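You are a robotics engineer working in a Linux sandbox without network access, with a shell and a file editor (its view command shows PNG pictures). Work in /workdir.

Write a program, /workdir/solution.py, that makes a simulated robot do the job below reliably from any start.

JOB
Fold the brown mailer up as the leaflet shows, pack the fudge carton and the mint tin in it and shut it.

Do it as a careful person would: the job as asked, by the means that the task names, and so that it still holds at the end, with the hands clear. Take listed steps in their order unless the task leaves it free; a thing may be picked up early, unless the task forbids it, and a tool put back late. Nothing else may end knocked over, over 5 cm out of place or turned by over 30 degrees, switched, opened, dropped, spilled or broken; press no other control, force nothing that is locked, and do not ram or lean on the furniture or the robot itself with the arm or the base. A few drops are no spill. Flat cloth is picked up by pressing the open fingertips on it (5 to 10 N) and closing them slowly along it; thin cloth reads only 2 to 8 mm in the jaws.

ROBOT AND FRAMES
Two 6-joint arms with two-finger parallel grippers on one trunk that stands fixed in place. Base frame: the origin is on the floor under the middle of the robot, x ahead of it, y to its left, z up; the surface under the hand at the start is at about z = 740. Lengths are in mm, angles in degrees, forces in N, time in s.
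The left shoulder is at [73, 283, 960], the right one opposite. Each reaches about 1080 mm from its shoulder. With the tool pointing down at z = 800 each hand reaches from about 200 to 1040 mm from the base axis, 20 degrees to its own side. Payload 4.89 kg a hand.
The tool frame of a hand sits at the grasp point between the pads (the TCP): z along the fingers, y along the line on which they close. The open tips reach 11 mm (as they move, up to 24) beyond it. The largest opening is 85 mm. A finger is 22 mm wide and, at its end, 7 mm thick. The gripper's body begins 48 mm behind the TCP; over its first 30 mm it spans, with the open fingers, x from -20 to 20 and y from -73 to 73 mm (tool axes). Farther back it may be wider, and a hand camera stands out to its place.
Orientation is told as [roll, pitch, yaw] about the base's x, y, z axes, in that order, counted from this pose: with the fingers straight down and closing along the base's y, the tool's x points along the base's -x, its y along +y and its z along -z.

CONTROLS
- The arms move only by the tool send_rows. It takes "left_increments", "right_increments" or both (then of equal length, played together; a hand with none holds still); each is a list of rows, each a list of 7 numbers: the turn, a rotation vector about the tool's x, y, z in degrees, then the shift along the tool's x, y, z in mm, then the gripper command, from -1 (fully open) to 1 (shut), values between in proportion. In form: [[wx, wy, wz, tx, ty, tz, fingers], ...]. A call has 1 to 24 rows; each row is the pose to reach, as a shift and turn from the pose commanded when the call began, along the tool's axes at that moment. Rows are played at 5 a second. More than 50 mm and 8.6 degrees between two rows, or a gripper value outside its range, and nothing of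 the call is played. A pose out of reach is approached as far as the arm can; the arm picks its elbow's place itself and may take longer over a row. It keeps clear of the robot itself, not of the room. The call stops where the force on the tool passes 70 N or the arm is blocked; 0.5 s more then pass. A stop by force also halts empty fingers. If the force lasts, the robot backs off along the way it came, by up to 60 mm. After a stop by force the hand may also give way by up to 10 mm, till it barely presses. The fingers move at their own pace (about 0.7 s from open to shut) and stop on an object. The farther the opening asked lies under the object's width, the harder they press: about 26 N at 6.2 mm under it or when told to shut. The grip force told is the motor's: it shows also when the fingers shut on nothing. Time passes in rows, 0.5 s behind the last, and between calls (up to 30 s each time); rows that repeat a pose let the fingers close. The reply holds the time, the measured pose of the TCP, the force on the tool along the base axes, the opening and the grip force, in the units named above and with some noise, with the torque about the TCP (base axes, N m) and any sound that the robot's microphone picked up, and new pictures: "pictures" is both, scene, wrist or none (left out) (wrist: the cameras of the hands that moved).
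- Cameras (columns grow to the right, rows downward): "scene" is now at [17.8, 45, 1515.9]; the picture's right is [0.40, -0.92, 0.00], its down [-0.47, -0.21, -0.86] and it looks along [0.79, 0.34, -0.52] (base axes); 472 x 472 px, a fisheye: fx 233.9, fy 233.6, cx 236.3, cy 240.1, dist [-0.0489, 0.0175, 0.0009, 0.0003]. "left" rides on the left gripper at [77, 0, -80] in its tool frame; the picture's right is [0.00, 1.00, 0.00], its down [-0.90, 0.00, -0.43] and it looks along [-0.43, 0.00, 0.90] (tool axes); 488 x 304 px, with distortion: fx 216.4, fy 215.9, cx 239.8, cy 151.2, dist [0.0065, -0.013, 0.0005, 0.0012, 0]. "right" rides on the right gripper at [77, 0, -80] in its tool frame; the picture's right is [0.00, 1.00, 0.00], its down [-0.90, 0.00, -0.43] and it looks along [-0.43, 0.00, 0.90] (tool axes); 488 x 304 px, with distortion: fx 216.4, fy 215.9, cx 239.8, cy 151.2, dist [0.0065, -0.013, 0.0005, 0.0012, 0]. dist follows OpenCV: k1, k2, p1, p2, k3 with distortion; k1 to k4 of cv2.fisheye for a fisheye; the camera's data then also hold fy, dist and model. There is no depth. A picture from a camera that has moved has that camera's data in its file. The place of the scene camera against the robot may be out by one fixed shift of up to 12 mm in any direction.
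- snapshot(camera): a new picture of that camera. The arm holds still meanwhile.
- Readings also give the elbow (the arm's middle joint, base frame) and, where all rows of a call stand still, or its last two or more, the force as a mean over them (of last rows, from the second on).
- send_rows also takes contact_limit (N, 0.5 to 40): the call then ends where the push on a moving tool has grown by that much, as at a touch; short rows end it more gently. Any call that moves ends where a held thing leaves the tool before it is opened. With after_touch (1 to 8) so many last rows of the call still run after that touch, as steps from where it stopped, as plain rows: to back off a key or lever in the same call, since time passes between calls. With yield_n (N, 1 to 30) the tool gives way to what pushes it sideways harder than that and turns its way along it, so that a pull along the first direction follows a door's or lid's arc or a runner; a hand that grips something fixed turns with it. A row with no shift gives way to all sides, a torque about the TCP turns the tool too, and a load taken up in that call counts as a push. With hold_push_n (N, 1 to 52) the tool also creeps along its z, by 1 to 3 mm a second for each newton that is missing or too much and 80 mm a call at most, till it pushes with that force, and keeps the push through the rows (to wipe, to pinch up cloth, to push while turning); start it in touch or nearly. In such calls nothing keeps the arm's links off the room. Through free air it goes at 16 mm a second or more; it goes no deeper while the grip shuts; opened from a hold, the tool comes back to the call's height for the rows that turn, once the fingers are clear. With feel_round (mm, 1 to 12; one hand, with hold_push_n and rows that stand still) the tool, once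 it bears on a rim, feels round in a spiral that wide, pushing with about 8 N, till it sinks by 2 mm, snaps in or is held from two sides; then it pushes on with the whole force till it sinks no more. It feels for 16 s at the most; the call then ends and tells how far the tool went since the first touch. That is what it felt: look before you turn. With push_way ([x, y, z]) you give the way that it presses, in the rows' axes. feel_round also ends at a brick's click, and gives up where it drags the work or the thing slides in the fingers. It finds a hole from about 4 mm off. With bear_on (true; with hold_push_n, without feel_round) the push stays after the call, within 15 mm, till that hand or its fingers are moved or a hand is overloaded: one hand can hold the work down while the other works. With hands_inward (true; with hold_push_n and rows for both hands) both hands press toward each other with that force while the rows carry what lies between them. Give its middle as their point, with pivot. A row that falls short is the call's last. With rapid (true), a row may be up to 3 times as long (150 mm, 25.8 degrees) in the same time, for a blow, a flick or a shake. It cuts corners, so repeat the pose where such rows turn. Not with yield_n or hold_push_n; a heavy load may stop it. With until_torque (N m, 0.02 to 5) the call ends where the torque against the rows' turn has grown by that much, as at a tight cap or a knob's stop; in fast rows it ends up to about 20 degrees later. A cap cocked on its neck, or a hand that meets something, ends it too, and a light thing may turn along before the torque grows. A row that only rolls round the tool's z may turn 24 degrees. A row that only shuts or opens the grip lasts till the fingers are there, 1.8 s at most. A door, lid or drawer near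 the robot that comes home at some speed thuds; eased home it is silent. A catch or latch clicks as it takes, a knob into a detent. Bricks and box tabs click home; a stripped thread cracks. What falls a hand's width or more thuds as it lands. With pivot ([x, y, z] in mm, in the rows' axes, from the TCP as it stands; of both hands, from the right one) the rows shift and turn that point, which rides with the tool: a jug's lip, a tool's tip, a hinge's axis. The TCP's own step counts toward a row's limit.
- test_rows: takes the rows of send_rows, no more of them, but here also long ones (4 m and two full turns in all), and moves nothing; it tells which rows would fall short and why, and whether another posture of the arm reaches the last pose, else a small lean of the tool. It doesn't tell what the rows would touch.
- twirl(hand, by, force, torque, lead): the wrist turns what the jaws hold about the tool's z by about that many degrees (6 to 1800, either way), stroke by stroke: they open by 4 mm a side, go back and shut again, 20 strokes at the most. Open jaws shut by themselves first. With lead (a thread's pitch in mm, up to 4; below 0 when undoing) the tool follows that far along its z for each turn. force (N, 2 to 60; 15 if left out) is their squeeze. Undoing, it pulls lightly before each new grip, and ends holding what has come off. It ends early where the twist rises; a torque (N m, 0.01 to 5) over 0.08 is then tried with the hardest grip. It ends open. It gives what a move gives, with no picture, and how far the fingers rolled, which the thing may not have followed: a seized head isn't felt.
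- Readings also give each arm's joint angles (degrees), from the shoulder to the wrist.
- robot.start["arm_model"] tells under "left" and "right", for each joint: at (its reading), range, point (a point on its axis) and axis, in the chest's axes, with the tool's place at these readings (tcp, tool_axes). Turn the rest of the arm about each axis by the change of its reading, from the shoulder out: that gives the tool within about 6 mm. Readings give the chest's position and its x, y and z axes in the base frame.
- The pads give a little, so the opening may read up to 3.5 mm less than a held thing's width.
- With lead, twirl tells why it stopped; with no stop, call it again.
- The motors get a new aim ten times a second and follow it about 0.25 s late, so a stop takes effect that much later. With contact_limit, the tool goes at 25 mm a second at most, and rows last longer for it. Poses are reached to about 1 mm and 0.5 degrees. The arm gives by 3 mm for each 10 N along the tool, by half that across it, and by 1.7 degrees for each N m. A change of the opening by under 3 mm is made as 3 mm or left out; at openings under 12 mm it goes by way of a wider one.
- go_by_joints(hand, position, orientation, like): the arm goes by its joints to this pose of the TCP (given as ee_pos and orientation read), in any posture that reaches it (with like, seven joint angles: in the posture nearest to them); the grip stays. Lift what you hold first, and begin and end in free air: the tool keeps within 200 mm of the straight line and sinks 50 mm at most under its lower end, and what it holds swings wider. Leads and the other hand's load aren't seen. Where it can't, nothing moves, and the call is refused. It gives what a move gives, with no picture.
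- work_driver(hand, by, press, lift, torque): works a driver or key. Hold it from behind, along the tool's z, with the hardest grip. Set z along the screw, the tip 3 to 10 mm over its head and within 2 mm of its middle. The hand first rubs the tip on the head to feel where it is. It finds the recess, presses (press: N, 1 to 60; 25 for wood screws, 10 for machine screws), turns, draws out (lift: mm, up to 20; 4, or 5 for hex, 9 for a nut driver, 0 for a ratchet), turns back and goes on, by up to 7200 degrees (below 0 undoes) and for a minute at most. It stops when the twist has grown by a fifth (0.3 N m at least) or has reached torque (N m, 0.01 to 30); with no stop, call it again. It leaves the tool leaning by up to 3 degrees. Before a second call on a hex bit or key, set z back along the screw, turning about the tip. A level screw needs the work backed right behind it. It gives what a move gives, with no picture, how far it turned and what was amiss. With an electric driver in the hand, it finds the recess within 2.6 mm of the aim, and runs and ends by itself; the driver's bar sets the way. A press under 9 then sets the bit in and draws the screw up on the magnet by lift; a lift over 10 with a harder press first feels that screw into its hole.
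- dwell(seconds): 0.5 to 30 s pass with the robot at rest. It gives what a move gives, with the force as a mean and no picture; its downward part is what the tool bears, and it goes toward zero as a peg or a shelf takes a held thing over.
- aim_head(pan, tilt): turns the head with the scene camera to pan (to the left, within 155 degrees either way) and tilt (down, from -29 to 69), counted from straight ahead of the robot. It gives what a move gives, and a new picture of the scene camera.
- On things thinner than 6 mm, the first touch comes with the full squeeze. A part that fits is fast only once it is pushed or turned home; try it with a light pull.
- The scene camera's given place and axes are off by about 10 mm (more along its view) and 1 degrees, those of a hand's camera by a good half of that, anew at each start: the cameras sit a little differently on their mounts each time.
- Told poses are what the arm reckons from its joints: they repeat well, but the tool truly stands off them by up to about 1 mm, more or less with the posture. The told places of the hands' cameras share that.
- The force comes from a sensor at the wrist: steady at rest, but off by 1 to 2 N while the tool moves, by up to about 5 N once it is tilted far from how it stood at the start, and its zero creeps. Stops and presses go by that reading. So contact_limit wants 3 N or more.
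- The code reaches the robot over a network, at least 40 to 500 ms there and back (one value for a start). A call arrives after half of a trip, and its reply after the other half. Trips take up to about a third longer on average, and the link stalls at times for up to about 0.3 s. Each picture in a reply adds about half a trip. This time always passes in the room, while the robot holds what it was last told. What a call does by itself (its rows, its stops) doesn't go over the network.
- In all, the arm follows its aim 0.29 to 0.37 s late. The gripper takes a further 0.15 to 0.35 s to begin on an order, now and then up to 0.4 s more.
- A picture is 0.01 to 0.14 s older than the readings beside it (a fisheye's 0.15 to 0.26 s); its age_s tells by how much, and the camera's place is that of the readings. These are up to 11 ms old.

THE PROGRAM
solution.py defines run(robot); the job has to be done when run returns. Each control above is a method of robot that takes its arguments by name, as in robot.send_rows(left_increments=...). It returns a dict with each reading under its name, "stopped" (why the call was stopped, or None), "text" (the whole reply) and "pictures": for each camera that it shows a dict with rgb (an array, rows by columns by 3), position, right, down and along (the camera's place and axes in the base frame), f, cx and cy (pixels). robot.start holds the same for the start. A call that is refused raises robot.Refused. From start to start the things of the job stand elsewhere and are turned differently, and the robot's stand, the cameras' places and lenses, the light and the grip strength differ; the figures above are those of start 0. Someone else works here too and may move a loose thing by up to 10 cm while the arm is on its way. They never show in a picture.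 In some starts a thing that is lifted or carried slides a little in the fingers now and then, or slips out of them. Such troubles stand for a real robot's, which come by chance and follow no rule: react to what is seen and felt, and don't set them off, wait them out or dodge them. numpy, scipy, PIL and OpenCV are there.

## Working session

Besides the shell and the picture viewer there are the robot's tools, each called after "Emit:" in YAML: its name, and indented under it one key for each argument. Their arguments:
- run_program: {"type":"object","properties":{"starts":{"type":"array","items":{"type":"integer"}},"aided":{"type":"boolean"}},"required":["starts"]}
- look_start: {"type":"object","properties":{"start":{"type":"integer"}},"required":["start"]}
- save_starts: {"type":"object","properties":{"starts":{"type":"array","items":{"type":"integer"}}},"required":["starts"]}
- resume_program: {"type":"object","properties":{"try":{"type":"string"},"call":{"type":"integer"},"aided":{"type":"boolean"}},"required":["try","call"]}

Start 0 reads:
time: 0.0
left_ee_pos: [660.9, 342.9, 1048.9]
left_orientation: [0.0, 0.0, -0.1]
left_contact_force: [0.0, 0.0, 0.0]
left_moment: [0.0, 0.0, 0.0]
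left_finger_gap: 85.3
left_grasp_force: 0.0
left_joint angles: [-5.5, 14.6, 0.0, 87.2, 101.8, 90.0, -5.5]
left_elbow: [166.9, 423.1, 1370.9]
right_ee_pos: [707.8, -254.1, 1007.2]
right_orientation: [0.0, 0.0, 0.0]
right_contact_force: [0.0, 0.0, 0.0]
right_moment: [0.0, 0.0, 0.0]
right_finger_gap: 85.3
right_grasp_force: 0.2
right_joint angles: [2.8, 24.4, 0.0, 80.0, 104.4, 90.0, 2.8]
right_elbow: [234.9, -404.1, 1346.9]
chest position: [0.1, 0.0, 960.0]
chest axes: [[1.0, -0.0002, 0.0], [0.0002, 1.0, 0.0], [0.0, 0.0, 1.0]]
head pan, tilt: [23.4, 31.2]
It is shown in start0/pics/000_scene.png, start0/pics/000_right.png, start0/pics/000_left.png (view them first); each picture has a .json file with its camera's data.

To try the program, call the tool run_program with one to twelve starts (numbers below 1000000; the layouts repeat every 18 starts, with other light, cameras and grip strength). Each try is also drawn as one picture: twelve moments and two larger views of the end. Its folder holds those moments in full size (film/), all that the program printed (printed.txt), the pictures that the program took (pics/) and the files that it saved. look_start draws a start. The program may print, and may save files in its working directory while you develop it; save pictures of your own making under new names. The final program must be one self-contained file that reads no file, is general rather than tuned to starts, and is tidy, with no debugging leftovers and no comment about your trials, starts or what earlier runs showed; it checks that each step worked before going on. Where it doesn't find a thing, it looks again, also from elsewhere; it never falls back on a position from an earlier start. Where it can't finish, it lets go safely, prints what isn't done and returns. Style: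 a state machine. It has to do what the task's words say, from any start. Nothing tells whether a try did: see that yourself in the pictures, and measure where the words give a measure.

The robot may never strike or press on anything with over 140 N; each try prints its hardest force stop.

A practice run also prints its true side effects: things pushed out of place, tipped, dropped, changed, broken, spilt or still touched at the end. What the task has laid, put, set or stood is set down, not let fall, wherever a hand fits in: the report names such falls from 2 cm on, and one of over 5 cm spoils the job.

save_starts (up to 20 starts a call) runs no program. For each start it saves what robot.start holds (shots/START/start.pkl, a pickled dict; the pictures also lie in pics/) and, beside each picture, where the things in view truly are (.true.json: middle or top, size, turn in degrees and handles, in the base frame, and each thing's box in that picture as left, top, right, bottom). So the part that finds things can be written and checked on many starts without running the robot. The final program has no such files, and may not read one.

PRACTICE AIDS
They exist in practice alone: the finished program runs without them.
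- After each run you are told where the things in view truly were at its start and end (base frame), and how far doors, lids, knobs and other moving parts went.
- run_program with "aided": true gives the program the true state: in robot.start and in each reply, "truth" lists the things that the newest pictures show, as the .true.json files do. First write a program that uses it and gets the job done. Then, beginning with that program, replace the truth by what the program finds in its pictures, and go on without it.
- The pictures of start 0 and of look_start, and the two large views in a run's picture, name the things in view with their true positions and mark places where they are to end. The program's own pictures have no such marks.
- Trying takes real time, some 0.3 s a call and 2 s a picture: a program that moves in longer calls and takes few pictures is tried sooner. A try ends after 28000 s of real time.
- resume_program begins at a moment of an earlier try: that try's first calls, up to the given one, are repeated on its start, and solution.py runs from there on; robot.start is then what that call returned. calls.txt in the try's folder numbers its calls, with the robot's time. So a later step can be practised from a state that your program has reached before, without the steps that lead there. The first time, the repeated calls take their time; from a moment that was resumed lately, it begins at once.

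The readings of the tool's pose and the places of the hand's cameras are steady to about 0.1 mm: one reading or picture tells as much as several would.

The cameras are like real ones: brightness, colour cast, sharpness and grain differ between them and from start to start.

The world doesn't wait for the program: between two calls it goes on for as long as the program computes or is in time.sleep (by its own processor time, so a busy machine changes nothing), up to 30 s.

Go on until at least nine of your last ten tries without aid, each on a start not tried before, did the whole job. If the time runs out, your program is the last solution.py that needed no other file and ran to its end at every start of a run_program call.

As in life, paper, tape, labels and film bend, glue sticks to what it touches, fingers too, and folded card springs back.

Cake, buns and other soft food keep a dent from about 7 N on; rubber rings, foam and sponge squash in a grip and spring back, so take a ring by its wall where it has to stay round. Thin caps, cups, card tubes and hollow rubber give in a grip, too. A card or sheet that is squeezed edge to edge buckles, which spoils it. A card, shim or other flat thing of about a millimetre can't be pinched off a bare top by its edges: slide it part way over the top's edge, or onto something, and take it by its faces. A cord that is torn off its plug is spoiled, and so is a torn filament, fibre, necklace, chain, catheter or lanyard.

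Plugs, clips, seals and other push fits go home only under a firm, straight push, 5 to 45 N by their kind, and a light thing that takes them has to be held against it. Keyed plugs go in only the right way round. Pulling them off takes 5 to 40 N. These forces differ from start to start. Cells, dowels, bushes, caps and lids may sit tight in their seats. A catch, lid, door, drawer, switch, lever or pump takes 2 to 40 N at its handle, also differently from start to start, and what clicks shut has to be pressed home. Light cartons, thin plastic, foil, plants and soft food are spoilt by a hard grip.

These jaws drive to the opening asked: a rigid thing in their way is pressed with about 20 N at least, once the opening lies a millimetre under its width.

```bash
cd /workdir; ls -laR . | head -50; cat start0/pics/*.json; nproc; free -g; python3 -V
```

```text
.:
total 16
drwxr-xr-x  4 agent agent 4096 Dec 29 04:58 .
drwxr-xr-x 22 root  root  4096 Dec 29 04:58 ..
drwxr-xr-x  2 agent agent 4096 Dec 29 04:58 pics
drwxr-xr-x  3 agent agent 4096 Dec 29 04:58 start0

./pics:
total 8
drwxr-xr-x 2 agent agent 4096 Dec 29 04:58 .
drwxr-xr-x 4 agent agent 4096 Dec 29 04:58 ..

./start0:
total 12
drwxr-xr-x 3 agent agent 4096 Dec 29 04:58 .
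drwxr-xr-x 4 agent agent 4096 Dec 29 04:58 ..
drwxr-xr-x 2 agent agent 4096 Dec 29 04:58 pics

./start0/pics:
total 784
drwxr-xr-x 2 agent agent   4096 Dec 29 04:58 .
drwxr-xr-x 3 agent agent   4096 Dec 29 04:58 ..
-rw-r--r-- 1 agent agent    270 Jan  1  1970 000_left.json
-rw-r--r-- 1 agent agent 209590 Jan  1  1970 000_left.png
-rw-r--r-- 1 agent agent    272 Jan  1  1970 000_right.json
-rw-r--r-- 1 agent agent 204923 Jan  1  1970 000_right.png
-rw-r--r-- 1 agent agent    270 Jan  1  1970 000_scene.json
-rw-r--r-- 1 agent agent 357116 Jan  1  1970 000_scene.png
{"position": [583.8, 343.0, 1129.0], "right": [0.0023, 1.0, 0.001], "down": [0.9027, -0.0025, 0.4303], "along": [0.4303, -0.0001, -0.9027], "f": 216.4, "cx": 239.8, "cy": 151.2, "fy": 215.9, "dist": [0.0065, -0.013, 0.0005, 0.0012, 0], "model": "radial", "age_s": 0.041}{"position": [630.8, -253.6, 1087.8], "right": [0.0014, 1.0, 0.0004], "down": [0.9031, -0.0014, 0.4295], "along": [0.4295, -0.0003, -0.9031], "f": 216.4, "cx": 239.8, "cy": 151.2, "fy": 215.9, "dist": [0.0065, -0.013, 0.0005, 0.0012, 0], "model": "radial", "age_s": 0.049}{"position": [17.8, 45.0, 1515.9], "right": [0.3972, -0.9178, 0.0], "down": [-0.4748, -0.2055, -0.8558], "along": [0.7854, 0.3399, -0.5174], "f": 233.9, "cx": 236.3, "cy": 240.1, "fy": 233.6, "dist": [-0.0489, 0.0175, 0.0009, 0.0003], "model": "fisheye", "age_s": 0.181}2
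               total        used        free      shared  buff/cache   available
Mem:               3           0           3           0           0           3
Swap:              0           0           0
Python 3.13.15
```

View /workdir/start0/pics/000_scene.png

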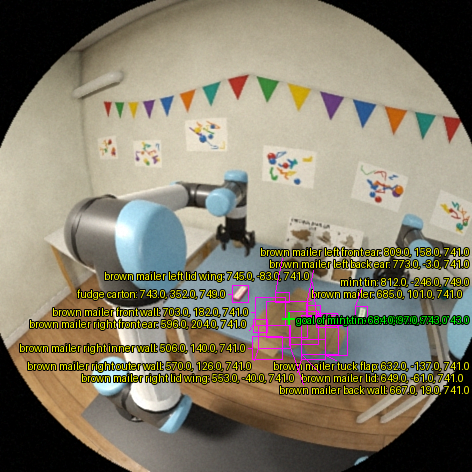

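View /workdir/start0/pics/000_left.png

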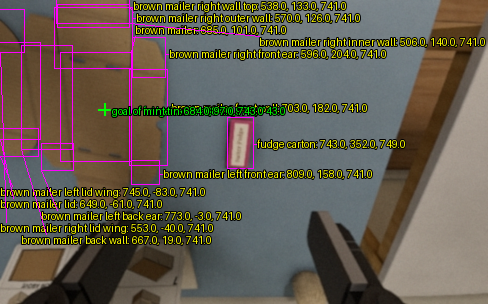

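View /workdir/start0/pics/000_right.png

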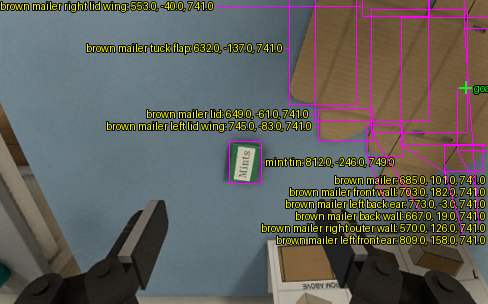

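Emit:
save_starts:
  starts: [0,1,2,3,4,5,6,7,8,9,10,11,12,13,14,15,16,17]

```text
shots/0: start.pkl, pics/000_scene.true.json, pics/000_right.true.json, pics/000_left.true.json
shots/1: start.pkl, pics/000_scene.true.json, pics/000_right.true.json, pics/000_left.true.json
shots/2: start.pkl, pics/000_scene.true.json, pics/000_right.true.json, pics/000_left.true.json
shots/3: start.pkl, pics/000_scene.true.json, pics/000_right.true.json, pics/000_left.true.json
shots/4: start.pkl, pics/000_scene.true.json, pics/000_right.true.json, pics/000_left.true.json
shots/5: start.pkl, pics/000_scene.true.json, pics/000_right.true.json, pics/000_left.true.json
shots/6: start.pkl, pics/000_scene.true.json, pics/000_right.true.json, pics/000_left.true.json
shots/7: start.pkl, pics/000_scene.true.json, pics/000_right.true.json, pics/000_left.true.json
shots/8: start.pkl, pics/000_scene.true.json, pics/000_right.true.json, pics/000_left.true.json
shots/9: start.pkl, pics/000_scene.true.json, pics/000_right.true.json, pics/000_left.true.json
shots/10: start.pkl, pics/000_scene.true.json, pics/000_right.true.json, pics/000_left.true.json
shots/11: start.pkl, pics/000_scene.true.json, pics/000_right.true.json, pics/000_left.true.json
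shots/12: start.pkl, pics/000_scene.true.json, pics/000_right.true.json, pics/000_left.true.json
shots/13: start.pkl, pics/000_scene.true.json, pics/000_right.true.json, pics/000_left.true.json
shots/14: start.pkl, pics/000_scene.true.json, pics/000_right.true.json, pics/000_left.true.json
shots/15: start.pkl, pics/000_scene.true.json, pics/000_right.true.json, pics/000_left.true.json
shots/16: start.pkl, pics/000_scene.true.json, pics/000_right.true.json, pics/000_left.true.json
shots/17: start.pkl, pics/000_scene.true.json, pics/000_right.true.json, pics/000_left.true.json
```

```bash
cd /workdir; ls shots/0 shots/0/pics; cat shots/0/pics/000_scene.true.json; echo; python3 -c "
import pickle
d=pickle.load(open('shots/0/start.pkl','rb'))
for k,v in d.items():
    if k=='pictures':
        for c,p in v.items(): print(c,{a:(b if a!='rgb' else b.shape) for a,b in p.items()})
    else: print(k,':',v)
"; pip list 2>/dev/null
```

```text
shots/0:
pics
start.pkl

shots/0/pics:
000_left.json
000_left.png
000_left.true.json
000_right.json
000_right.png
000_right.true.json
000_scene.json
000_scene.png
000_scene.true.json
{"time_s": 0.0, "things": [{"name": "brown mailer", "centre": [685.0, 101.0, 741.0], "size": [176.0, 108.0, 3.0], "yaw": 168.0, "tilt": 0, "foot_top_z": [740.0, 743.0], "box": [266, 301, 307, 337]}, {"name": "fudge carton", "centre": [743.0, 352.0, 749.0], "size": [95.0, 40.0, 18.0], "yaw": 175.0, "tilt": 0, "foot_top_z": [740.0, 758.0], "box": [232, 285, 248, 302]}, {"name": "brown mailer inside", "top": [684.0, 97.0, 743.0], "size": [132.0, 81.0], "yaw": 168.0}, {"name": "mint tin", "centre": [812.0, -246.0, 749.0], "size": [76.0, 49.0, 18.0], "yaw": 172.0, "tilt": 0, "foot_top_z": [740.0, 758.0], "box": [355, 306, 367, 324]}, {"name": "brown mailer tuck flap",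 "centre": [632.0, -137.0, 741.0], "handles": [[628.0, -155.0, 741.0]], "moves": "turns", "axis": [-0.98, 0.22, 0.0], "pivot": [638.0, -112.0, 741.0], "now": -0.0, "shut_open": [90.0, 0.0], "box": [325, 325, 347, 355]}, {"name": "brown mailer left lid wing", "centre": [745.0, -83.0, 741.0], "handles": [[763.0, -98.0, 741.0]], "moves": "turns", "axis": [-0.22, -0.98, 0.0], "pivot": [725.0, -76.0, 741.0], "now": 0.0, "shut_open": [90.0, 0.0], "box": [316, 313, 337, 327]}, {"name": "brown mailer lid", "centre": [649.0, -61.0, 741.0], "moves": "turns", "axis": [-0.98, 0.22, 0.0], "pivot": [660.0, -10.0, 741.0], "now": -0.0, "shut_open": [90.0, 0.0], "box": [301, 315, 338, 354]}, {"name": "brown mailer right front ear", "centre": [596.0, 204.0, 741.0], "handles": [[578.0, 205.0, 741.0]], "moves": "turns", "axis": [0.22, 0.98, 0.0], "pivot": [620.0, 201.0, 741.0], "now": -0.0, "shut_open": [90.0, 0.0], "box": [253, 319, 267, 332]}, {"name": "brown mailer front wall", "centre": [703.0, 182.0, 741.0], "moves": "turns", "axis": [0.98, -0.22, 0.0], "pivot": [696.0, 153.0, 741.0], "now": 0.0, "shut_open": [90.0, 0.0], "box": [255, 297, 285, 325]}, {"name": "brown mailer left back ear", "centre": [773.0, -3.0, 741.0], "handles": [[792.0, -3.0, 741.0]], "moves": "turns", "axis": [-0.22, -0.98, 0.0], "pivot": [750.0, 0.0, 741.0], "now": 0.0, "shut_open": [90.0, 0.0], "box": [306, 305, 320, 316]}, {"name": "brown mailer right lid wing", "centre": [553.0, -40.0, 741.0], "handles": [[531.0, -46.0, 741.0]], "moves": "turns", "axis": [0.22, 0.98, 0.0], "pivot": [574.0, -43.0, 741.0], "now": 0.0, "shut_open": [90.0, 0.0], "box": [301, 339, 325, 359]}, {"name": "brown mailer back wall", "centre": [667.0, 19.0, 741.0], "moves": "turns", "axis": [-0.98, 0.22, 0.0], "pivot": [673.0, 48.0, 741.0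], "now": -0.0, "shut_open": [90.0, 0.0], "box": [289, 311, 318, 344]}, {"name": "brown mailer right outer wall", "centre": [570.0, 126.0, 741.0], "moves": "turns", "axis": [0.22, 0.98, 0.0], "pivot": [599.0, 120.0, 741.0], "now": -0.0, "shut_open": [90.0, 0.0], "box": [258, 325, 290, 348]}, {"name": "brown mailer left front ear", "centre": [809.0, 158.0, 741.0], "handles": [[826.0, 150.0, 741.0]], "moves": "turns", "axis": [-0.22, -0.98, 0.0], "pivot": [786.0, 165.0, 741.0], "now": -0.0, "shut_open": [90.0, 0.0], "box": [275, 292, 289, 302]}, {"name": "brown mailer right wall top", "centre": [538.0, 133.0, 741.0], "moves": "turns", "axis": [0.22, 0.98, 0.0], "pivot": [541.0, 132.0, 741.0], "now": -0.0, "shut_open": [90.0, 0.0]}, {"name": "brown mailer right inner wall", "centre": [506.0, 140.0, 741.0], "handles": [[485.0, 145.0, 741.0]], "moves": "turns", "axis": [0.22, 0.98, 0.0], "pivot": [534.0, 134.0, 741.0], "now": -0.0, "shut_open": [90.0, 0.0], "box": [252, 336, 282, 359]}]}
stopped : None
text : time: 0.0
left_ee_pos: [660.9, 342.9, 1048.9]
left_orientation: [0.0, 0.0, -0.1]
left_contact_force: [0.0, 0.0, 0.0]
left_moment: [0.0, 0.0, 0.0]
left_finger_gap: 85.3
left_grasp_force: 0.0
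left_joint angles: [-5.5, 14.6, 0.0, 87.2, 101.8, 90.0, -5.5]
left_elbow: [166.9, 423.1, 1370.9]
right_ee_pos: [707.8, -254.1, 1007.2]
right_orientation: [0.0, 0.0, 0.0]
right_contact_force: [0.0, 0.0, 0.0]
right_moment: [0.0, 0.0, 0.0]
right_finger_gap: 85.3
right_grasp_force: 0.2
right_joint angles: [2.8, 24.4, 0.0, 80.0, 104.4, 90.0, 2.8]
right_elbow: [234.9, -404.1, 1346.9]
chest position: [0.1, 0.0, 960.0]
chest axes: [[1.0, -0.0002, 0.0], [0.0002, 1.0, 0.0], [0.0, 0.0, 1.0]]
head pan, tilt: [23.4, 31.2]
time : 0.0
left_ee_pos : [660.9, 342.9, 1048.9]
left_orientation : [0.0, 0.0, -0.1]
left_contact_force : [0.0, 0.0, 0.0]
left_moment : [0.0, 0.0, 0.0]
left_finger_gap : 85.3
left_grasp_force : 0.0
left_joint angles : [-5.5, 14.6, 0.0, 87.2, 101.8, 90.0, -5.5]
left_elbow : [166.9, 423.1, 1370.9]
right_ee_pos : [707.8, -254.1, 1007.2]
right_orientation : [0.0, 0.0, 0.0]
right_contact_force : [0.0, 0.0, 0.0]
right_moment : [0.0, 0.0, 0.0]
right_finger_gap : 85.3
right_grasp_force : 0.2
right_joint angles : [2.8, 24.4, 0.0, 80.0, 104.4, 90.0, 2.8]
right_elbow : [234.9, -404.1, 1346.9]
chest position : [0.1, 0.0, 960.0]
chest axes : [[1.0, -0.0002, 0.0], [0.0002, 1.0, 0.0], [0.0, 0.0, 1.0]]
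head pan, tilt : [23.4, 31.2]
scene {'position': array([  17.8,   45. , 1515.9]), 'right': array([ 0.3972, -0.9178,  0.    ]), 'down': array([-0.4748, -0.2055, -0.8558]), 'along': array([ 0.7854,  0.3399, -0.5174]), 'f': 233.9, 'cx': 236.3, 'cy': 240.1, 'fy': 233.6, 'dist': array([-0.0489,  0.0175,  0.0009,  0.0003]), 'model': 'fisheye', 'age_s': 0.181, 'rgb': (472, 472, 3)}
right {'position': array([ 630.8, -253.6, 1087.8]), 'right': array([1.4e-03, 1.0e+00, 4.0e-04]), 'down': array([ 0.9031, -0.0014,  0.4295]), 'along': array([ 4.295e-01, -3.000e-04, -9.031e-01]), 'f': 216.4, 'cx': 239.8, 'cy': 151.2, 'fy': 215.9, 'dist': array([ 0.0065, -0.013 ,  0.0005,  0.0012,  0.    ]), 'model': 'radial', 'age_s': 0.049, 'rgb': (304, 488, 3)}
left {'position': array([ 583.8,  343. , 1129. ]), 'right': array([0.0023, 1.    , 0.001 ]), 'down': array([ 0.9027, -0.0025,  0.4303]), 'along': array([ 4.303e-01, -1.000e-04, -9.027e-01]), 'f': 216.4, 'cx': 239.8, 'cy': 151.2, 'fy': 215.9, 'dist': array([ 0.0065, -0.013 ,  0.0005,  0.0012,  0.    ]), 'model': 'radial', 'age_s': 0.041, 'rgb': (304, 488, 3)}
arm_model : {'left': {'at': [-5.47, 14.59, 0.0, 87.24, 101.85, 90.01, -5.53], 'range': [[-170.0, 170.0], [-95.0, 112.0], [0.0, 0.0], [2.0, 164.0], [-66.0, 273.0], [-170.0, 170.0], [-175.0, 175.0]], 'point': [[60.0, 420.0, 0.0], [73.2, 282.6, 0.0], [73.2, 282.6, 0.0], [167.3, 423.2, 411.3], [549.2, 459.8, 330.9], [561.3, 333.4, 330.9], [660.9, 343.0, 230.9]], 'axis': [[0.0, 0.0, -1.0], [-0.0954, 0.9954, 0.0], [0.0, 0.0, 0.0], [-0.0954, 0.9954, 0.0], [0.0954, -0.9954, 0.0], [0.9954, 0.0954, 0.0003], [-0.0003, -0.0001, 1.0]], 'slides': [False, False, False, False, False, False, False], 'tcp': [660.9, 343.0, 88.9], 'tool_axes': [[-1.0, 0.001, -0.0003], [0.001, 1.0, 0.0001], [0.0003, 0.0001, -1.0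]]}, 'right': {'at': [2.82, 24.41, 0.0, 80.01, 104.4, 90.0, 2.82], 'range': [[-170.0, 170.0], [-95.0, 112.0], [0.0, 0.0], [2.0, 164.0], [-66.0, 273.0], [-170.0, 170.0], [-175.0, 175.0]], 'point': [[60.0, -420.0, 0.0], [53.2, -282.2, 0.0], [53.2, -282.2, 0.0], [235.1, -404.4, 387.0], [614.3, -385.7, 289.4], [608.0, -258.9, 289.4], [707.9, -254.0, 189.3]], 'axis': [[0.0, 0.0, 1.0], [-0.0492, 0.9988, 0.0], [0.0, 0.0, 0.0], [-0.0492, 0.9988, 0.0], [0.0492, -0.9988, 0.0], [-0.9988, -0.0492, 0.0004], [-0.0004, -0.0001, -1.0]], 'slides': [False, False, False, False, False, False, False], 'tcp': [707.8, -254.0, 47.3], 'tool_axes': [[-1.0, 0.0, 0.0004], [0.0, 1.0, -0.0001], [-0.0004, -0.0001, -1.0]]}}
```

```bash
cd /workdir; python3 -m pip list 2>/dev/null; python3 -c "import cv2,scipy,numpy;print(cv2.__version__,scipy.__version__,numpy.__version__)"; python3 -c "import matplotlib" ; which gcc g++ cc; python3 - <<'E'
import json,pickle
for s in range(18):
    T={}
    for c in ['scene','left','right']:
        for t in json.load(open(f'shots/{s}/pics/000_{c}.true.json'))['things']: T[t['name']]=t
    d=pickle.load(open(f'shots/{s}/start.pkl','rb'))
    print(s,[ (n,t.get('centre',t.get('top')),t['size'],t['yaw']) for n,t in T.items() if 'size' in t], d['left_ee_pos'],d['right_ee_pos'],d['head pan, tilt'])
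E
python3 - <<'E'
from PIL import Image
W=Image.new('RGB',(472*4,472*3))
for i in range(12):
    W.paste(Image.open(f'/workdir/shots/{i}/pics/000_scene.png'),(472*(i%4),472*(i//4)))
W.save('/workdir/m.png')
E
```

```text
4.12.0 1.16.1 2.3.5
0 [('brown mailer', [685.0, 101.0, 741.0], [176.0, 108.0, 3.0], 168.0), ('fudge carton', [743.0, 352.0, 749.0], [95.0, 40.0, 18.0], 175.0), ('brown mailer inside', [684.0, 97.0, 743.0], [132.0, 81.0], 168.0), ('mint tin', [812.0, -246.0, 749.0], [76.0, 49.0, 18.0], 172.0)] [660.9, 342.9, 1048.9] [707.8, -254.1, 1007.2] [23.4, 31.2]
1 [('brown mailer', [737.0, 100.0, 741.0], [176.0, 108.0, 3.0], 29.0), ('fudge carton', [878.0, 389.0, 749.0], [95.0, 40.0, 18.0], 101.0), ('brown mailer inside', [735.0, 104.0, 743.0], [132.0, 81.0], 29.0), ('mint tin', [937.0, -173.0, 749.0], [76.0, 49.0, 18.0], -156.0)] [583.0, 297.3, 1078.0] [672.2, -160.2, 1004.2] [8.5, 43.2]
2 [('brown mailer', [709.0, -18.0, 741.0], [176.0, 108.0, 3.0], 43.0), ('fudge carton', [732.0, 358.0, 749.0], [95.0, 40.0, 18.0], 117.0), ('brown mailer inside', [706.0, -15.0, 743.0], [132.0, 81.0], 43.0), ('mint tin', [936.0, -340.0, 749.0], [76.0, 49.0, 18.0], 154.0)] [592.1, 274.8, 975.6] [381.8, -619.1, 1028.9] [1.3, 44.5]
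3 [('brown mailer', [766.0, 2.0, 741.0], [176.0, 108.0, 3.0], 157.0), ('fudge carton', [734.0, 288.0, 749.0], [95.0, 40.0, 18.0], 120.0), ('brown mailer inside', [765.0, -2.0, 743.0], [132.0, 81.0], 157.0), ('mint tin', [759.0, -382.0, 749.0], [76.0, 49.0, 18.0], 108.0)] [523.6, 200.3, 1037.5] [610.0, -280.0, 1062.8] [1.8, 28.0]
4 [('brown mailer', [806.0, 20.0, 741.0], [176.0, 108.0, 3.0], 52.0), ('fudge carton', [762.0, 347.0, 749.0], [95.0, 40.0, 18.0], -157.0), ('brown mailer inside', [803.0, 22.0, 743.0], [132.0, 81.0], 52.0), ('mint tin', [759.0, -233.0, 749.0], [76.0, 49.0, 18.0], 148.0)] [510.6, 232.0, 1078.2] [670.8, -263.0, 1043.1] [-0.4, 26.7]
5 [('brown mailer', [763.0, 45.0, 741.0], [176.0, 108.0, 3.0], -23.0), ('fudge carton', [707.0, 426.0, 749.0], [95.0, 40.0, 18.0], 66.0), ('brown mailer inside', [765.0, 49.0, 743.0], [132.0, 81.0], -23.0), ('mint tin', [909.0, -217.0, 749.0], [76.0, 49.0, 18.0], -103.0)] [539.1, 350.4, 1066.5] [399.6, -586.7, 1022.2] [-8.5, 32.0]
6 [('brown mailer', [716.0, 71.0, 741.0], [176.0, 108.0, 3.0], 32.0), ('fudge carton', [909.0, 358.0, 749.0], [95.0, 40.0, 18.0], 30.0), ('brown mailer inside', [714.0, 74.0, 743.0], [132.0, 81.0], 32.0), ('mint tin', [778.0, -299.0, 749.0], [76.0, 49.0, 18.0], -63.0)] [609.0, 359.3, 1022.8] [611.8, -197.4, 1067.4] [25.4, 42.2]
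7 [('brown mailer', [623.0, -34.0, 741.0], [176.0, 108.0, 3.0], -99.0), ('fudge carton', [812.0, 267.0, 749.0], [95.0, 40.0, 18.0], -116.0), ('brown mailer inside', [627.0, -34.0, 743.0], [132.0, 81.0], -99.0), ('mint tin', [747.0, -263.0, 749.0], [76.0, 49.0, 18.0], 22.0)] [523.6, 200.8, 1020.0] [714.9, -340.3, 1020.4] [9.6, 45.1]
8 [('brown mailer', [590.0, 9.0, 741.0], [176.0, 108.0, 3.0], -101.0), ('fudge carton', [641.0, 257.0, 749.0], [95.0, 40.0, 18.0], -39.0), ('brown mailer inside', [594.0, 8.0, 743.0], [132.0, 81.0], -101.0), ('mint tin', [562.0, -346.0, 749.0], [76.0, 49.0, 18.0], -134.0)] [536.0, 164.2, 1065.0] [611.3, -326.8, 982.5] [-23.8, 63.1]
9 [('brown mailer', [673.0, -46.0, 741.0], [176.0, 108.0, 3.0], 109.0), ('fudge carton', [621.0, 363.0, 749.0], [95.0, 40.0, 18.0], 117.0), ('brown mailer inside', [669.0, -47.0, 743.0], [132.0, 81.0], 109.0), ('mint tin', [639.0, -426.0, 749.0], [76.0, 49.0, 18.0], -175.0)] [528.0, 188.1, 1044.0] [509.3, -233.6, 999.6] [2.5, 56.2]
10 [('brown mailer', [600.0, -55.0, 741.0], [176.0, 108.0, 3.0], -126.0), ('fudge carton', [848.0, 172.0, 749.0], [95.0, 40.0, 18.0], -10.0), ('brown mailer inside', [603.0, -57.0, 743.0], [132.0, 81.0], -126.0), ('mint tin', [743.0, -298.0, 749.0], [76.0, 49.0, 18.0], 178.0)] [671.4, 235.5, 1050.1] [500.0, -329.3, 1036.6] [0.1, 54.8]
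11 [('brown mailer', [760.0, -45.0, 741.0], [176.0, 108.0, 3.0], 19.0), ('fudge carton', [846.0, 247.0, 749.0], [95.0, 40.0, 18.0], -148.0), ('brown mailer inside', [759.0, -41.0, 743.0], [132.0, 81.0], 19.0), ('mint tin', [699.0, -325.0, 749.0], [76.0, 49.0, 18.0], 166.0)] [628.1, 276.5, 1067.8] [523.1, -200.4, 1049.2] [-3.4, 57.7]
12 [('brown mailer', [624.0, -95.0, 741.0], [176.0, 108.0, 3.0], -152.0), ('fudge carton', [691.0, 251.0, 749.0], [95.0, 40.0, 18.0], -163.0), ('brown mailer inside', [626.0, -98.0, 743.0], [132.0, 81.0], -152.0), ('mint tin', [786.0, -386.0, 749.0], [76.0, 49.0, 18.0], -117.0)] [540.3, 148.9, 1014.3] [544.4, -248.0, 1000.2] [2.8, 49.0]
13 [('brown mailer', [600.0, 56.0, 741.0], [176.0, 108.0, 3.0], -139.0), ('fudge carton', [770.0, 398.0, 749.0], [95.0, 40.0, 18.0], -145.0), ('brown mailer inside', [603.0, 53.0, 743.0], [132.0, 81.0], -139.0), ('mint tin', [665.0, -248.0, 749.0], [76.0, 49.0, 18.0], -146.0)] [647.2, 325.4, 1007.9] [640.2, -148.3, 973.8] [29.7, 55.4]
14 [('brown mailer', [713.0, 16.0, 741.0], [176.0, 108.0, 3.0], -56.0), ('fudge carton', [850.0, 259.0, 749.0], [95.0, 40.0, 18.0], 60.0), ('brown mailer inside', [716.0, 18.0, 743.0], [132.0, 81.0], -56.0), ('mint tin', [770.0, -246.0, 749.0], [76.0, 49.0, 18.0], -94.0)] [657.2, 225.3, 1036.9] [594.0, -219.8, 1014.1] [10.5, 44.9]
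15 [('brown mailer', [879.0, 77.0, 741.0], [176.0, 108.0, 3.0], 45.0), ('fudge carton', [953.0, 312.0, 749.0], [95.0, 40.0, 18.0], 136.0), ('brown mailer inside', [876.0, 80.0, 743.0], [132.0, 81.0], 45.0), ('mint tin', [807.0, -152.0, 749.0], [76.0, 49.0, 18.0], -21.0)] [552.2, 327.4, 1017.7] [532.3, -174.1, 1066.6] [24.7, 17.7]
16 [('brown mailer', [734.0, 10.0, 741.0], [176.0, 108.0, 3.0], -54.0), ('fudge carton', [1009.0, 293.0, 749.0], [95.0, 40.0, 18.0], 40.0), ('brown mailer inside', [737.0, 13.0, 743.0], [132.0, 81.0], -54.0), ('mint tin', [951.0, -318.0, 749.0], [76.0, 49.0, 18.0], -25.0)] [686.4, 268.4, 1033.0] [610.7, -199.3, 1048.2] [22.3, 56.6]
17 [('brown mailer', [686.0, 136.0, 741.0], [176.0, 108.0, 3.0], 124.0), ('fudge carton', [690.0, 504.0, 749.0], [95.0, 40.0, 18.0], 47.0), ('brown mailer inside', [683.0, 134.0, 743.0], [132.0, 81.0], 124.0), ('mint tin', [832.0, -175.0, 749.0], [76.0, 49.0, 18.0], 118.0)] [561.5, 413.3, 1035.3] [601.3, -111.1, 1032.0] [10.7, 45.7]Traceback (most recent call last):
  File "<string>", line 1, in <module>
    import matplotlib
ModuleNotFoundError: No module named 'matplotlib'
which: no gcc in (/usr/local/sbin:/usr/local/bin:/usr/sbin:/usr/bin:/sbin:/bin)
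which: no g++ in (/usr/local/sbin:/usr/local/bin:/usr/sbin:/usr/bin:/sbin:/bin)
which: no cc in (/usr/local/sbin:/usr/local/bin:/usr/sbin:/usr/bin:/sbin:/bin)
```

View /workdir/m.png

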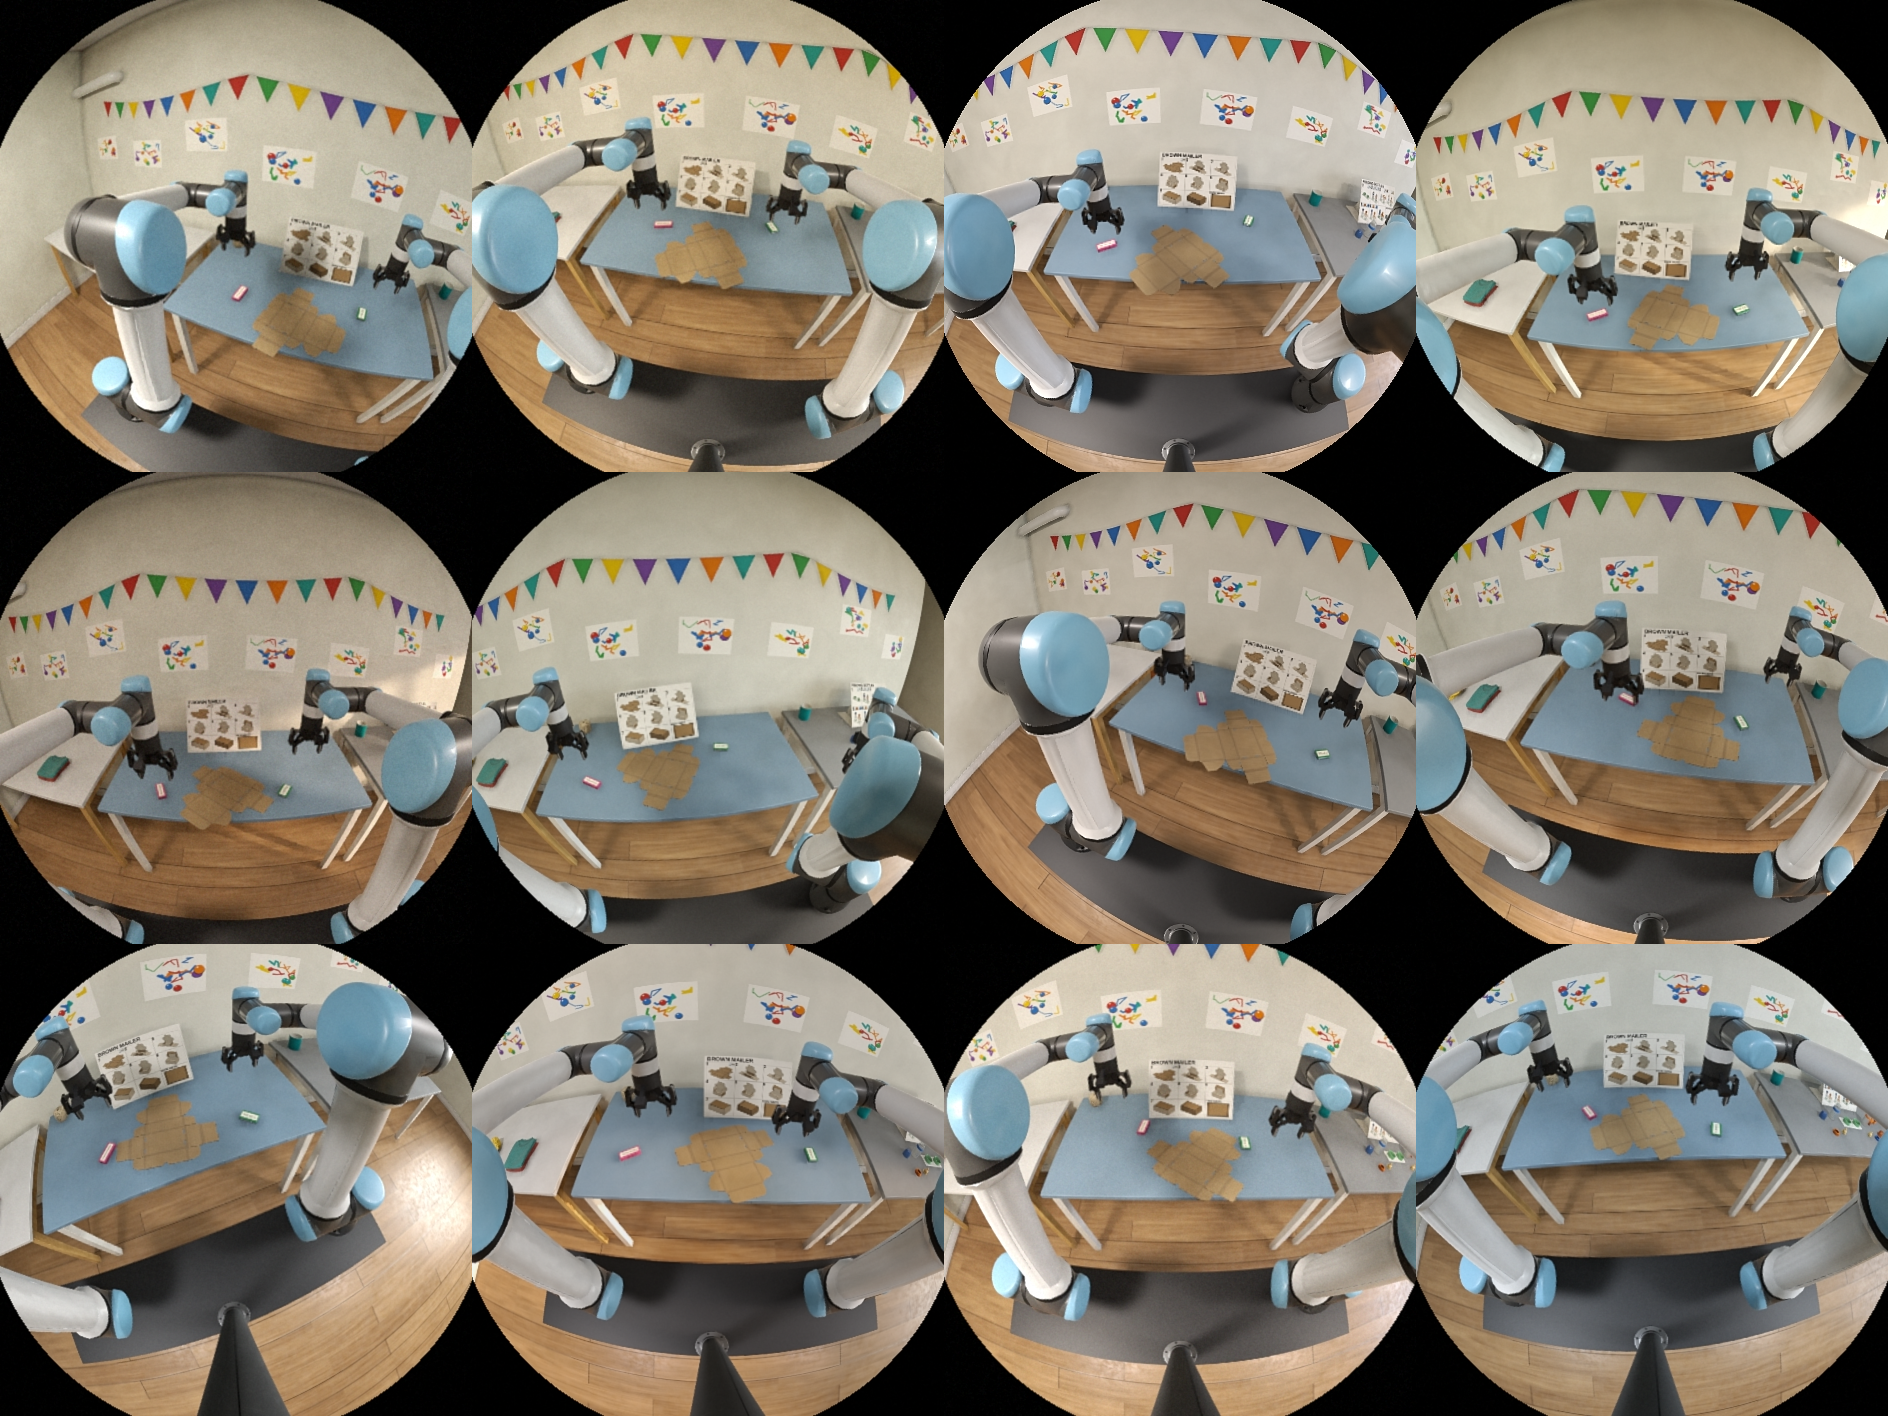

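```bash
mkdir -p /workdir/dev && cd /workdir && cat > dev/lib0.py <<'E'
import numpy as np, cv2, json, pickle
from scipy.spatial.transform import Rotation as Rot, Slerp
R0=np.diag([-1.,1,-1])
def rpy2R(o): return Rot.from_euler('xyz',o,degrees=True).as_matrix()@R0
def R2rpy(R): return Rot.from_matrix(R@R0.T).as_euler('xyz',degrees=True)
def unit(v): v=np.array(v,float); return v/np.linalg.norm(v)
class Bot:
    def __init__(s,robot):
        s.r=robot; s.last=robot.start
        s.cmd={h:(np.array(s.last[h+'_ee_pos'],float),rpy2R(s.last[h+'_orientation'])) for h in('left','right')}
        s.g={'left':-1,'right':-1}
    def pose(s,h): return np.array(s.last[h+'_ee_pos'],float),rpy2R(s.last[h+'_orientation'])
    def move(s,h,p,R=None,g=None,v=40,w=8,pictures=None,**kw):
        p0,Ra=s.cmd[h]; p=np.array(p,float)
        if R is None:R=Ra
        if g is None:g=s.g[h]
        rv=Rot.from_matrix(Ra.T@R).as_rotvec(degrees=True)
        n=max(1,int(np.ceil(max(np.linalg.norm(p-p0)/v,np.linalg.norm(rv)/w))))
        W=[(p0+(p-p0)*k/n,Ra@Rot.from_rotvec(rv*k/n,degrees=True).as_matrix()) for k in range(1,n+1)]
        for i in range(0,n,24):
            pa,Rb=s.cmd[h]
            rows=[list(Rot.from_matrix(Rb.T@Q).as_rotvec(degrees=True))+list(Rb.T@(q-pa))+[g] for q,Q in W[i:i+24]]
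            a={h+'_increments':rows}
            if pictures and i+24>=n:a['pictures']=pictures
            s.last=s.r.send_rows(**a,**kw)
            s.cmd[h]=W[i:i+24][-1]; s.g[h]=g
            if s.last['stopped']:
                s.cmd[h]=s.pose(h); break
        return s.last
E
cat > solution.py <<'E'
E
cat dev/lib0.py > solution.py; cat >> solution.py <<'E'
def run(robot):
    b=Bot(robot)
    print(b.move('right',[800,-150,1000],rpy2R([0,-30,0]),pictures='wrist')['text'])
    print(b.move('right',[900,-80,900],rpy2R([0,-60,0]),pictures='wrist')['text'])
    print(b.move('right',[930,-20,880],rpy2R([0,-75,0]),pictures='wrist')['text'])
    b.move('right',[800,-150,1000],rpy2R([0,-30,0]))
    b.move('right',[700,-300,1000],rpy2R([0,0,0]))
    b.move('left',[700,50,1000],rpy2R([0,20,0]),pictures='both')
    b.move('left',[700,120,900],rpy2R([0,20,0]),pictures='wrist')
    b.move('left',[650,-50,900],rpy2R([0,20,0]),pictures='wrist')
E
```

```text
(no output)
```

Emit:
run_program:
  starts: [0]
  aided: true

```text
start 0: the program ran to its end; ended at 14 s after 8 calls; force stops 0; side effects: none; picture: runs/002_start0/film.png
truly, at the start (base frame, mm): brown mailer middle [685.0, 101.0, 741.0], turned 168.0 degrees; fudge carton middle [743.0, 352.0, 749.0], turned 175.0 degrees; brown mailer inside top [684.0, 97.0, 743.0], turned 168.0 degrees; mint tin middle [812.0, -246.0, 749.0], turned 172.0 degrees; brown mailer tuck flap middle [632.0, -137.0, 741.0], turned to -0.0 degrees (shut 90.0, open 0.0); brown mailer left lid wing middle [745.0, -83.0, 741.0], turned to 0.0 degrees (shut 90.0, open 0.0); brown mailer lid middle [649.0, -61.0, 741.0], turned to -0.0 degrees (shut 90.0, open 0.0); brown mailer right front ear middle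 [596.0, 204.0, 741.0], turned to -0.0 degrees (shut 90.0, open 0.0); brown mailer front wall middle [703.0, 182.0, 741.0], turned to 0.0 degrees (shut 90.0, open 0.0); brown mailer left back ear middle [773.0, -3.0, 741.0], turned to 0.0 degrees (shut 90.0, open 0.0); brown mailer right lid wing middle [553.0, -40.0, 741.0], turned to 0.0 degrees (shut 90.0, open 0.0); brown mailer back wall middle [667.0, 19.0, 741.0], turned to -0.0 degrees (shut 90.0, open 0.0); brown mailer right outer wall middle [570.0, 126.0, 741.0], turned to -0.0 degrees (shut 90.0, open 0.0); brown mailer left front ear middle [809.0, 158.0, 741.0], turned to -0.0 degrees (shut 90.0, open 0.0); brown mailer right wall top middle [538.0, 133.0, 741.0], turned to -0.0 degrees (shut 90.0, open 0.0); brown mailer right inner wall middle [506.0, 140.0, 741.0], turned to -0.0 degrees (shut 90.0, open 0.0)
truly, at the end (base frame, mm): brown mailer middle [685.0, 101.0, 741.0], turned 168.0 degrees; brown mailer inside top [684.0, 97.0, 743.0], turned 168.0 degrees; mint tin middle [812.0, -246.0, 749.0], turned 172.0 degrees; brown mailer lid middle [649.0, -61.0, 741.0], turned to -0.0 degrees (shut 90.0, open 0.0); brown mailer back wall middle [667.0, 19.0, 741.0], turned to -0.0 degrees (shut 90.0, open 0.0); brown mailer tuck flap middle [632.0, -137.0, 741.0], turned to -0.0 degrees (shut 90.0, open 0.0); brown mailer right lid wing middle [553.0, -40.0, 741.0], turned to 0.0 degrees (shut 90.0, open 0.0); brown mailer left lid wing middle [745.0, -83.0, 741.0], turned to 0.0 degrees (shut 90.0, open 0.0); brown mailer right back ear middle [561.0, 44.0, 741.0], turned to 0.0 degrees (shut 90.0, open 0.0); brown mailer left back ear middle [773.0, -3.0, 741.0], turned to 0.0 degrees (shut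 90.0, open 0.0); brown mailer right outer wall middle [570.0, 126.0, 741.0], turned to -0.0 degrees (shut 90.0, open 0.0); brown mailer left outer wall middle [800.0, 75.0, 741.0], turned to -0.0 degrees (shut 90.0, open 0.0); brown mailer right wall top middle [538.0, 133.0, 741.0], turned to -0.0 degrees (shut 90.0, open 0.0); brown mailer left wall top middle [832.0, 68.0, 741.0], turned to 0.0 degrees (shut 90.0, open 0.0); brown mailer front wall middle [703.0, 182.0, 741.0], turned to 0.0 degrees (shut 90.0, open 0.0); brown mailer right inner wall middle [506.0, 140.0, 741.0], turned to -0.0 degrees (shut 90.0, open 0.0)
truly, parts that move: brown mailer tuck flap turns from 90 (shut) to 0 (open) degrees: -0 at the start, -0 to -0 on the way, -0 at the end; brown mailer left lid wing turns from 90 (shut) to 0 (open) degrees: 0 at the start, 0 to 0 on the way, 0 at the end; brown mailer lid turns from 90 (shut) to 0 (open) degrees: -0 at the start, -0 to -0 on the way, -0 at the end; brown mailer right front ear turns from 90 (shut) to 0 (open) degrees: -0 at the start, -0 to -0 on the way, -0 at the end; brown mailer front wall turns from 90 (shut) to 0 (open) degrees: 0 at the start, 0 to 0 on the way, 0 at the end; brown mailer left back ear turns from 90 (shut) to 0 (open) degrees: 0 at the start, 0 to 0 on the way, 0 at the end; brown mailer right lid wing turns from 90 (shut) to 0 (open) degrees: 0 at the start, 0 to 0 on the way, 0 at the end; brown mailer back wall turns from 90 (shut) to 0 (open) degrees: -0 at the start, -0 to -0 on the way, -0 at the end
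time: 1.5
left_ee_pos: [660.8, 343.2, 1049.0]
left_orientation: [0.0, 0.0, -0.1]
left_contact_force: [-0.5, -0.3, 0.4]
left_moment: [0.04, -0.09, 0.02]
left_finger_gap: 85.3
left_grasp_force: 0.2
left_joint angles: [-5.5, 14.6, 0.0, 87.2, 101.9, 90.0, -5.5]
left_elbow: [166.9, 423.1, 1370.9]
right_ee_pos: [799.7, -150.1, 1000.5]
right_orientation: [-0.3, -29.7, 0.0]
right_contact_force: [-0.4, 0.9, -1.5]
right_moment: [-0.13, -0.18, -0.09]
right_finger_gap: 85.3
right_grasp_force: 0.0
right_joint angles: [12.2, 31.0, 0.0, 83.4, 143.4, 96.3, 10.7]
right_elbow: [273.0, -367.0, 1324.1]
right joints allow a turn about the tool's z of: [160.0, -180.0]
chest position: [0.1, 0.0, 960.0]
chest axes: [[1.0, 0.0, 0.0], [0.0, 1.0, 0.0], [0.0, 0.0, 1.0]]
head pan, tilt: [23.4, 31.2]
time: 3.2
left_ee_pos: [661.0, 343.2, 1048.9]
left_orientation: [0.0, 0.0, -0.1]
left_contact_force: [-0.5, -0.4, 0.3]
left_moment: [0.06, -0.09, -0.01]
left_finger_gap: 85.3
left_grasp_force: 0.1
left_joint angles: [-5.5, 14.6, 0.0, 87.2, 101.9, 90.0, -5.6]
left_elbow: [166.9, 423.1, 1370.9]
right_ee_pos: [899.2, -80.1, 900.3]
right_orientation: [0.2, -59.8, -0.3]
right_contact_force: [-0.7, 1.1, -1.5]
right_moment: [-0.14, -0.27, -0.18]
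right_finger_gap: 85.3
right_grasp_force: 0.0
right_joint angles: [17.6, 56.7, 0.0, 74.3, 189.5, 105.2, 9.2]
right_elbow: [396.1, -306.0, 1194.2]
right joints allow a turn about the tool's z of: [160.0, -180.0]
chest position: [0.3, 0.0, 960.0]
chest axes: [[1.0, 0.0001, -0.0002], [-0.0001, 1.0, 0.0001], [0.0002, -0.0001, 1.0]]
head pan, tilt: [23.4, 31.2]
time: 4.4
left_ee_pos: [660.5, 343.3, 1049.2]
left_orientation: [0.0, 0.0, -0.1]
left_contact_force: [-0.1, -0.7, 0.9]
left_moment: [0.11, -0.05, 0.02]
left_finger_gap: 85.3
left_grasp_force: 0.1
left_joint angles: [-5.5, 14.5, 0.0, 87.3, 101.9, 90.0, -5.6]
left_elbow: [166.9, 423.1, 1370.9]
right_ee_pos: [929.3, -20.0, 880.5]
right_orientation: [0.4, -74.7, -0.4]
right_contact_force: [-1.3, 1.7, -0.8]
right_moment: [-0.15, -0.25, -0.29]
right_finger_gap: 85.3
right_grasp_force: 0.0
right_joint angles: [21.9, 71.9, 0.0, 56.6, 202.0, 111.0, 6.2]
right_elbow: [431.8, -263.0, 1092.1]
right joints allow a turn about the tool's z of: [170.0, -180.0]
chest position: [-0.0, 0.0, 960.0]
chest axes: [[1.0, 0.0001, 0.0001], [-0.0001, 1.0, 0.0], [-0.0001, 0.0, 1.0]]
head pan, tilt: [23.4, 31.2]
```

```bash
cd /workdir; ls -R runs | head -60; cat runs/002_start0/calls.txt; cat > dev/mont.py <<'E'
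import sys,cv2,numpy as np
out=sys.argv[1]; cols=int(sys.argv[2]); sc=float(sys.argv[3]); fs=sys.argv[4:]
ims=[cv2.imread(f) for f in fs]
ims=[cv2.resize(i,None,fx=sc,fy=sc,interpolation=cv2.INTER_CUBIC if sc>1 else cv2.INTER_AREA) for i in ims]
h=max(i.shape[0] for i in ims); w=max(i.shape[1] for i in ims)
rows=(len(ims)+cols-1)//cols
W=np.zeros((h*rows,w*cols,3),np.uint8)
for k,i in enumerate(ims):
    y,x=h*(k//cols),w*(k%cols); W[y:y+i.shape[0],x:x+i.shape[1]]=i
    cv2.putText(W,fs[k].split('/')[-1][:-4],(x+3,y+14),0,0.45,(0,255,255),1)
cv2.imwrite(out,W)
E
python3 dev/mont.py m.png 2 2 runs/002_start0/pics/*_right.png
```

```text
runs:
002_start0

runs/002_start0:
calls.txt
film
film.png
pics
printed.txt
solution.py

runs/002_start0/film:
00_0s.png
01_0s.png
02_6s.png
03_6s.png
04_6s.png
05_6s.png
06_11s.png
07_11s.png
08_11s.png
09_11s.png
10_14s.png
11_14s.png

runs/002_start0/pics:
000_left.json
000_left.png
000_right.json
000_right.png
000_scene.json
000_scene.png
001_right.json
001_right.png
002_right.json
002_right.png
003_right.json
003_right.png
007_left.json
007_left.png
007_scene.json
007_scene.png
008_left.json
008_left.png
009_left.json
009_left.png
1 1.5 s send_rows
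2 3.2 s send_rows
3 4.4 s send_rows
4 6.4 s send_rows
5 8.1 s send_rows
6 10.6 s send_rows
7 12.3 s send_rows
8 14.1 s send_rows
```

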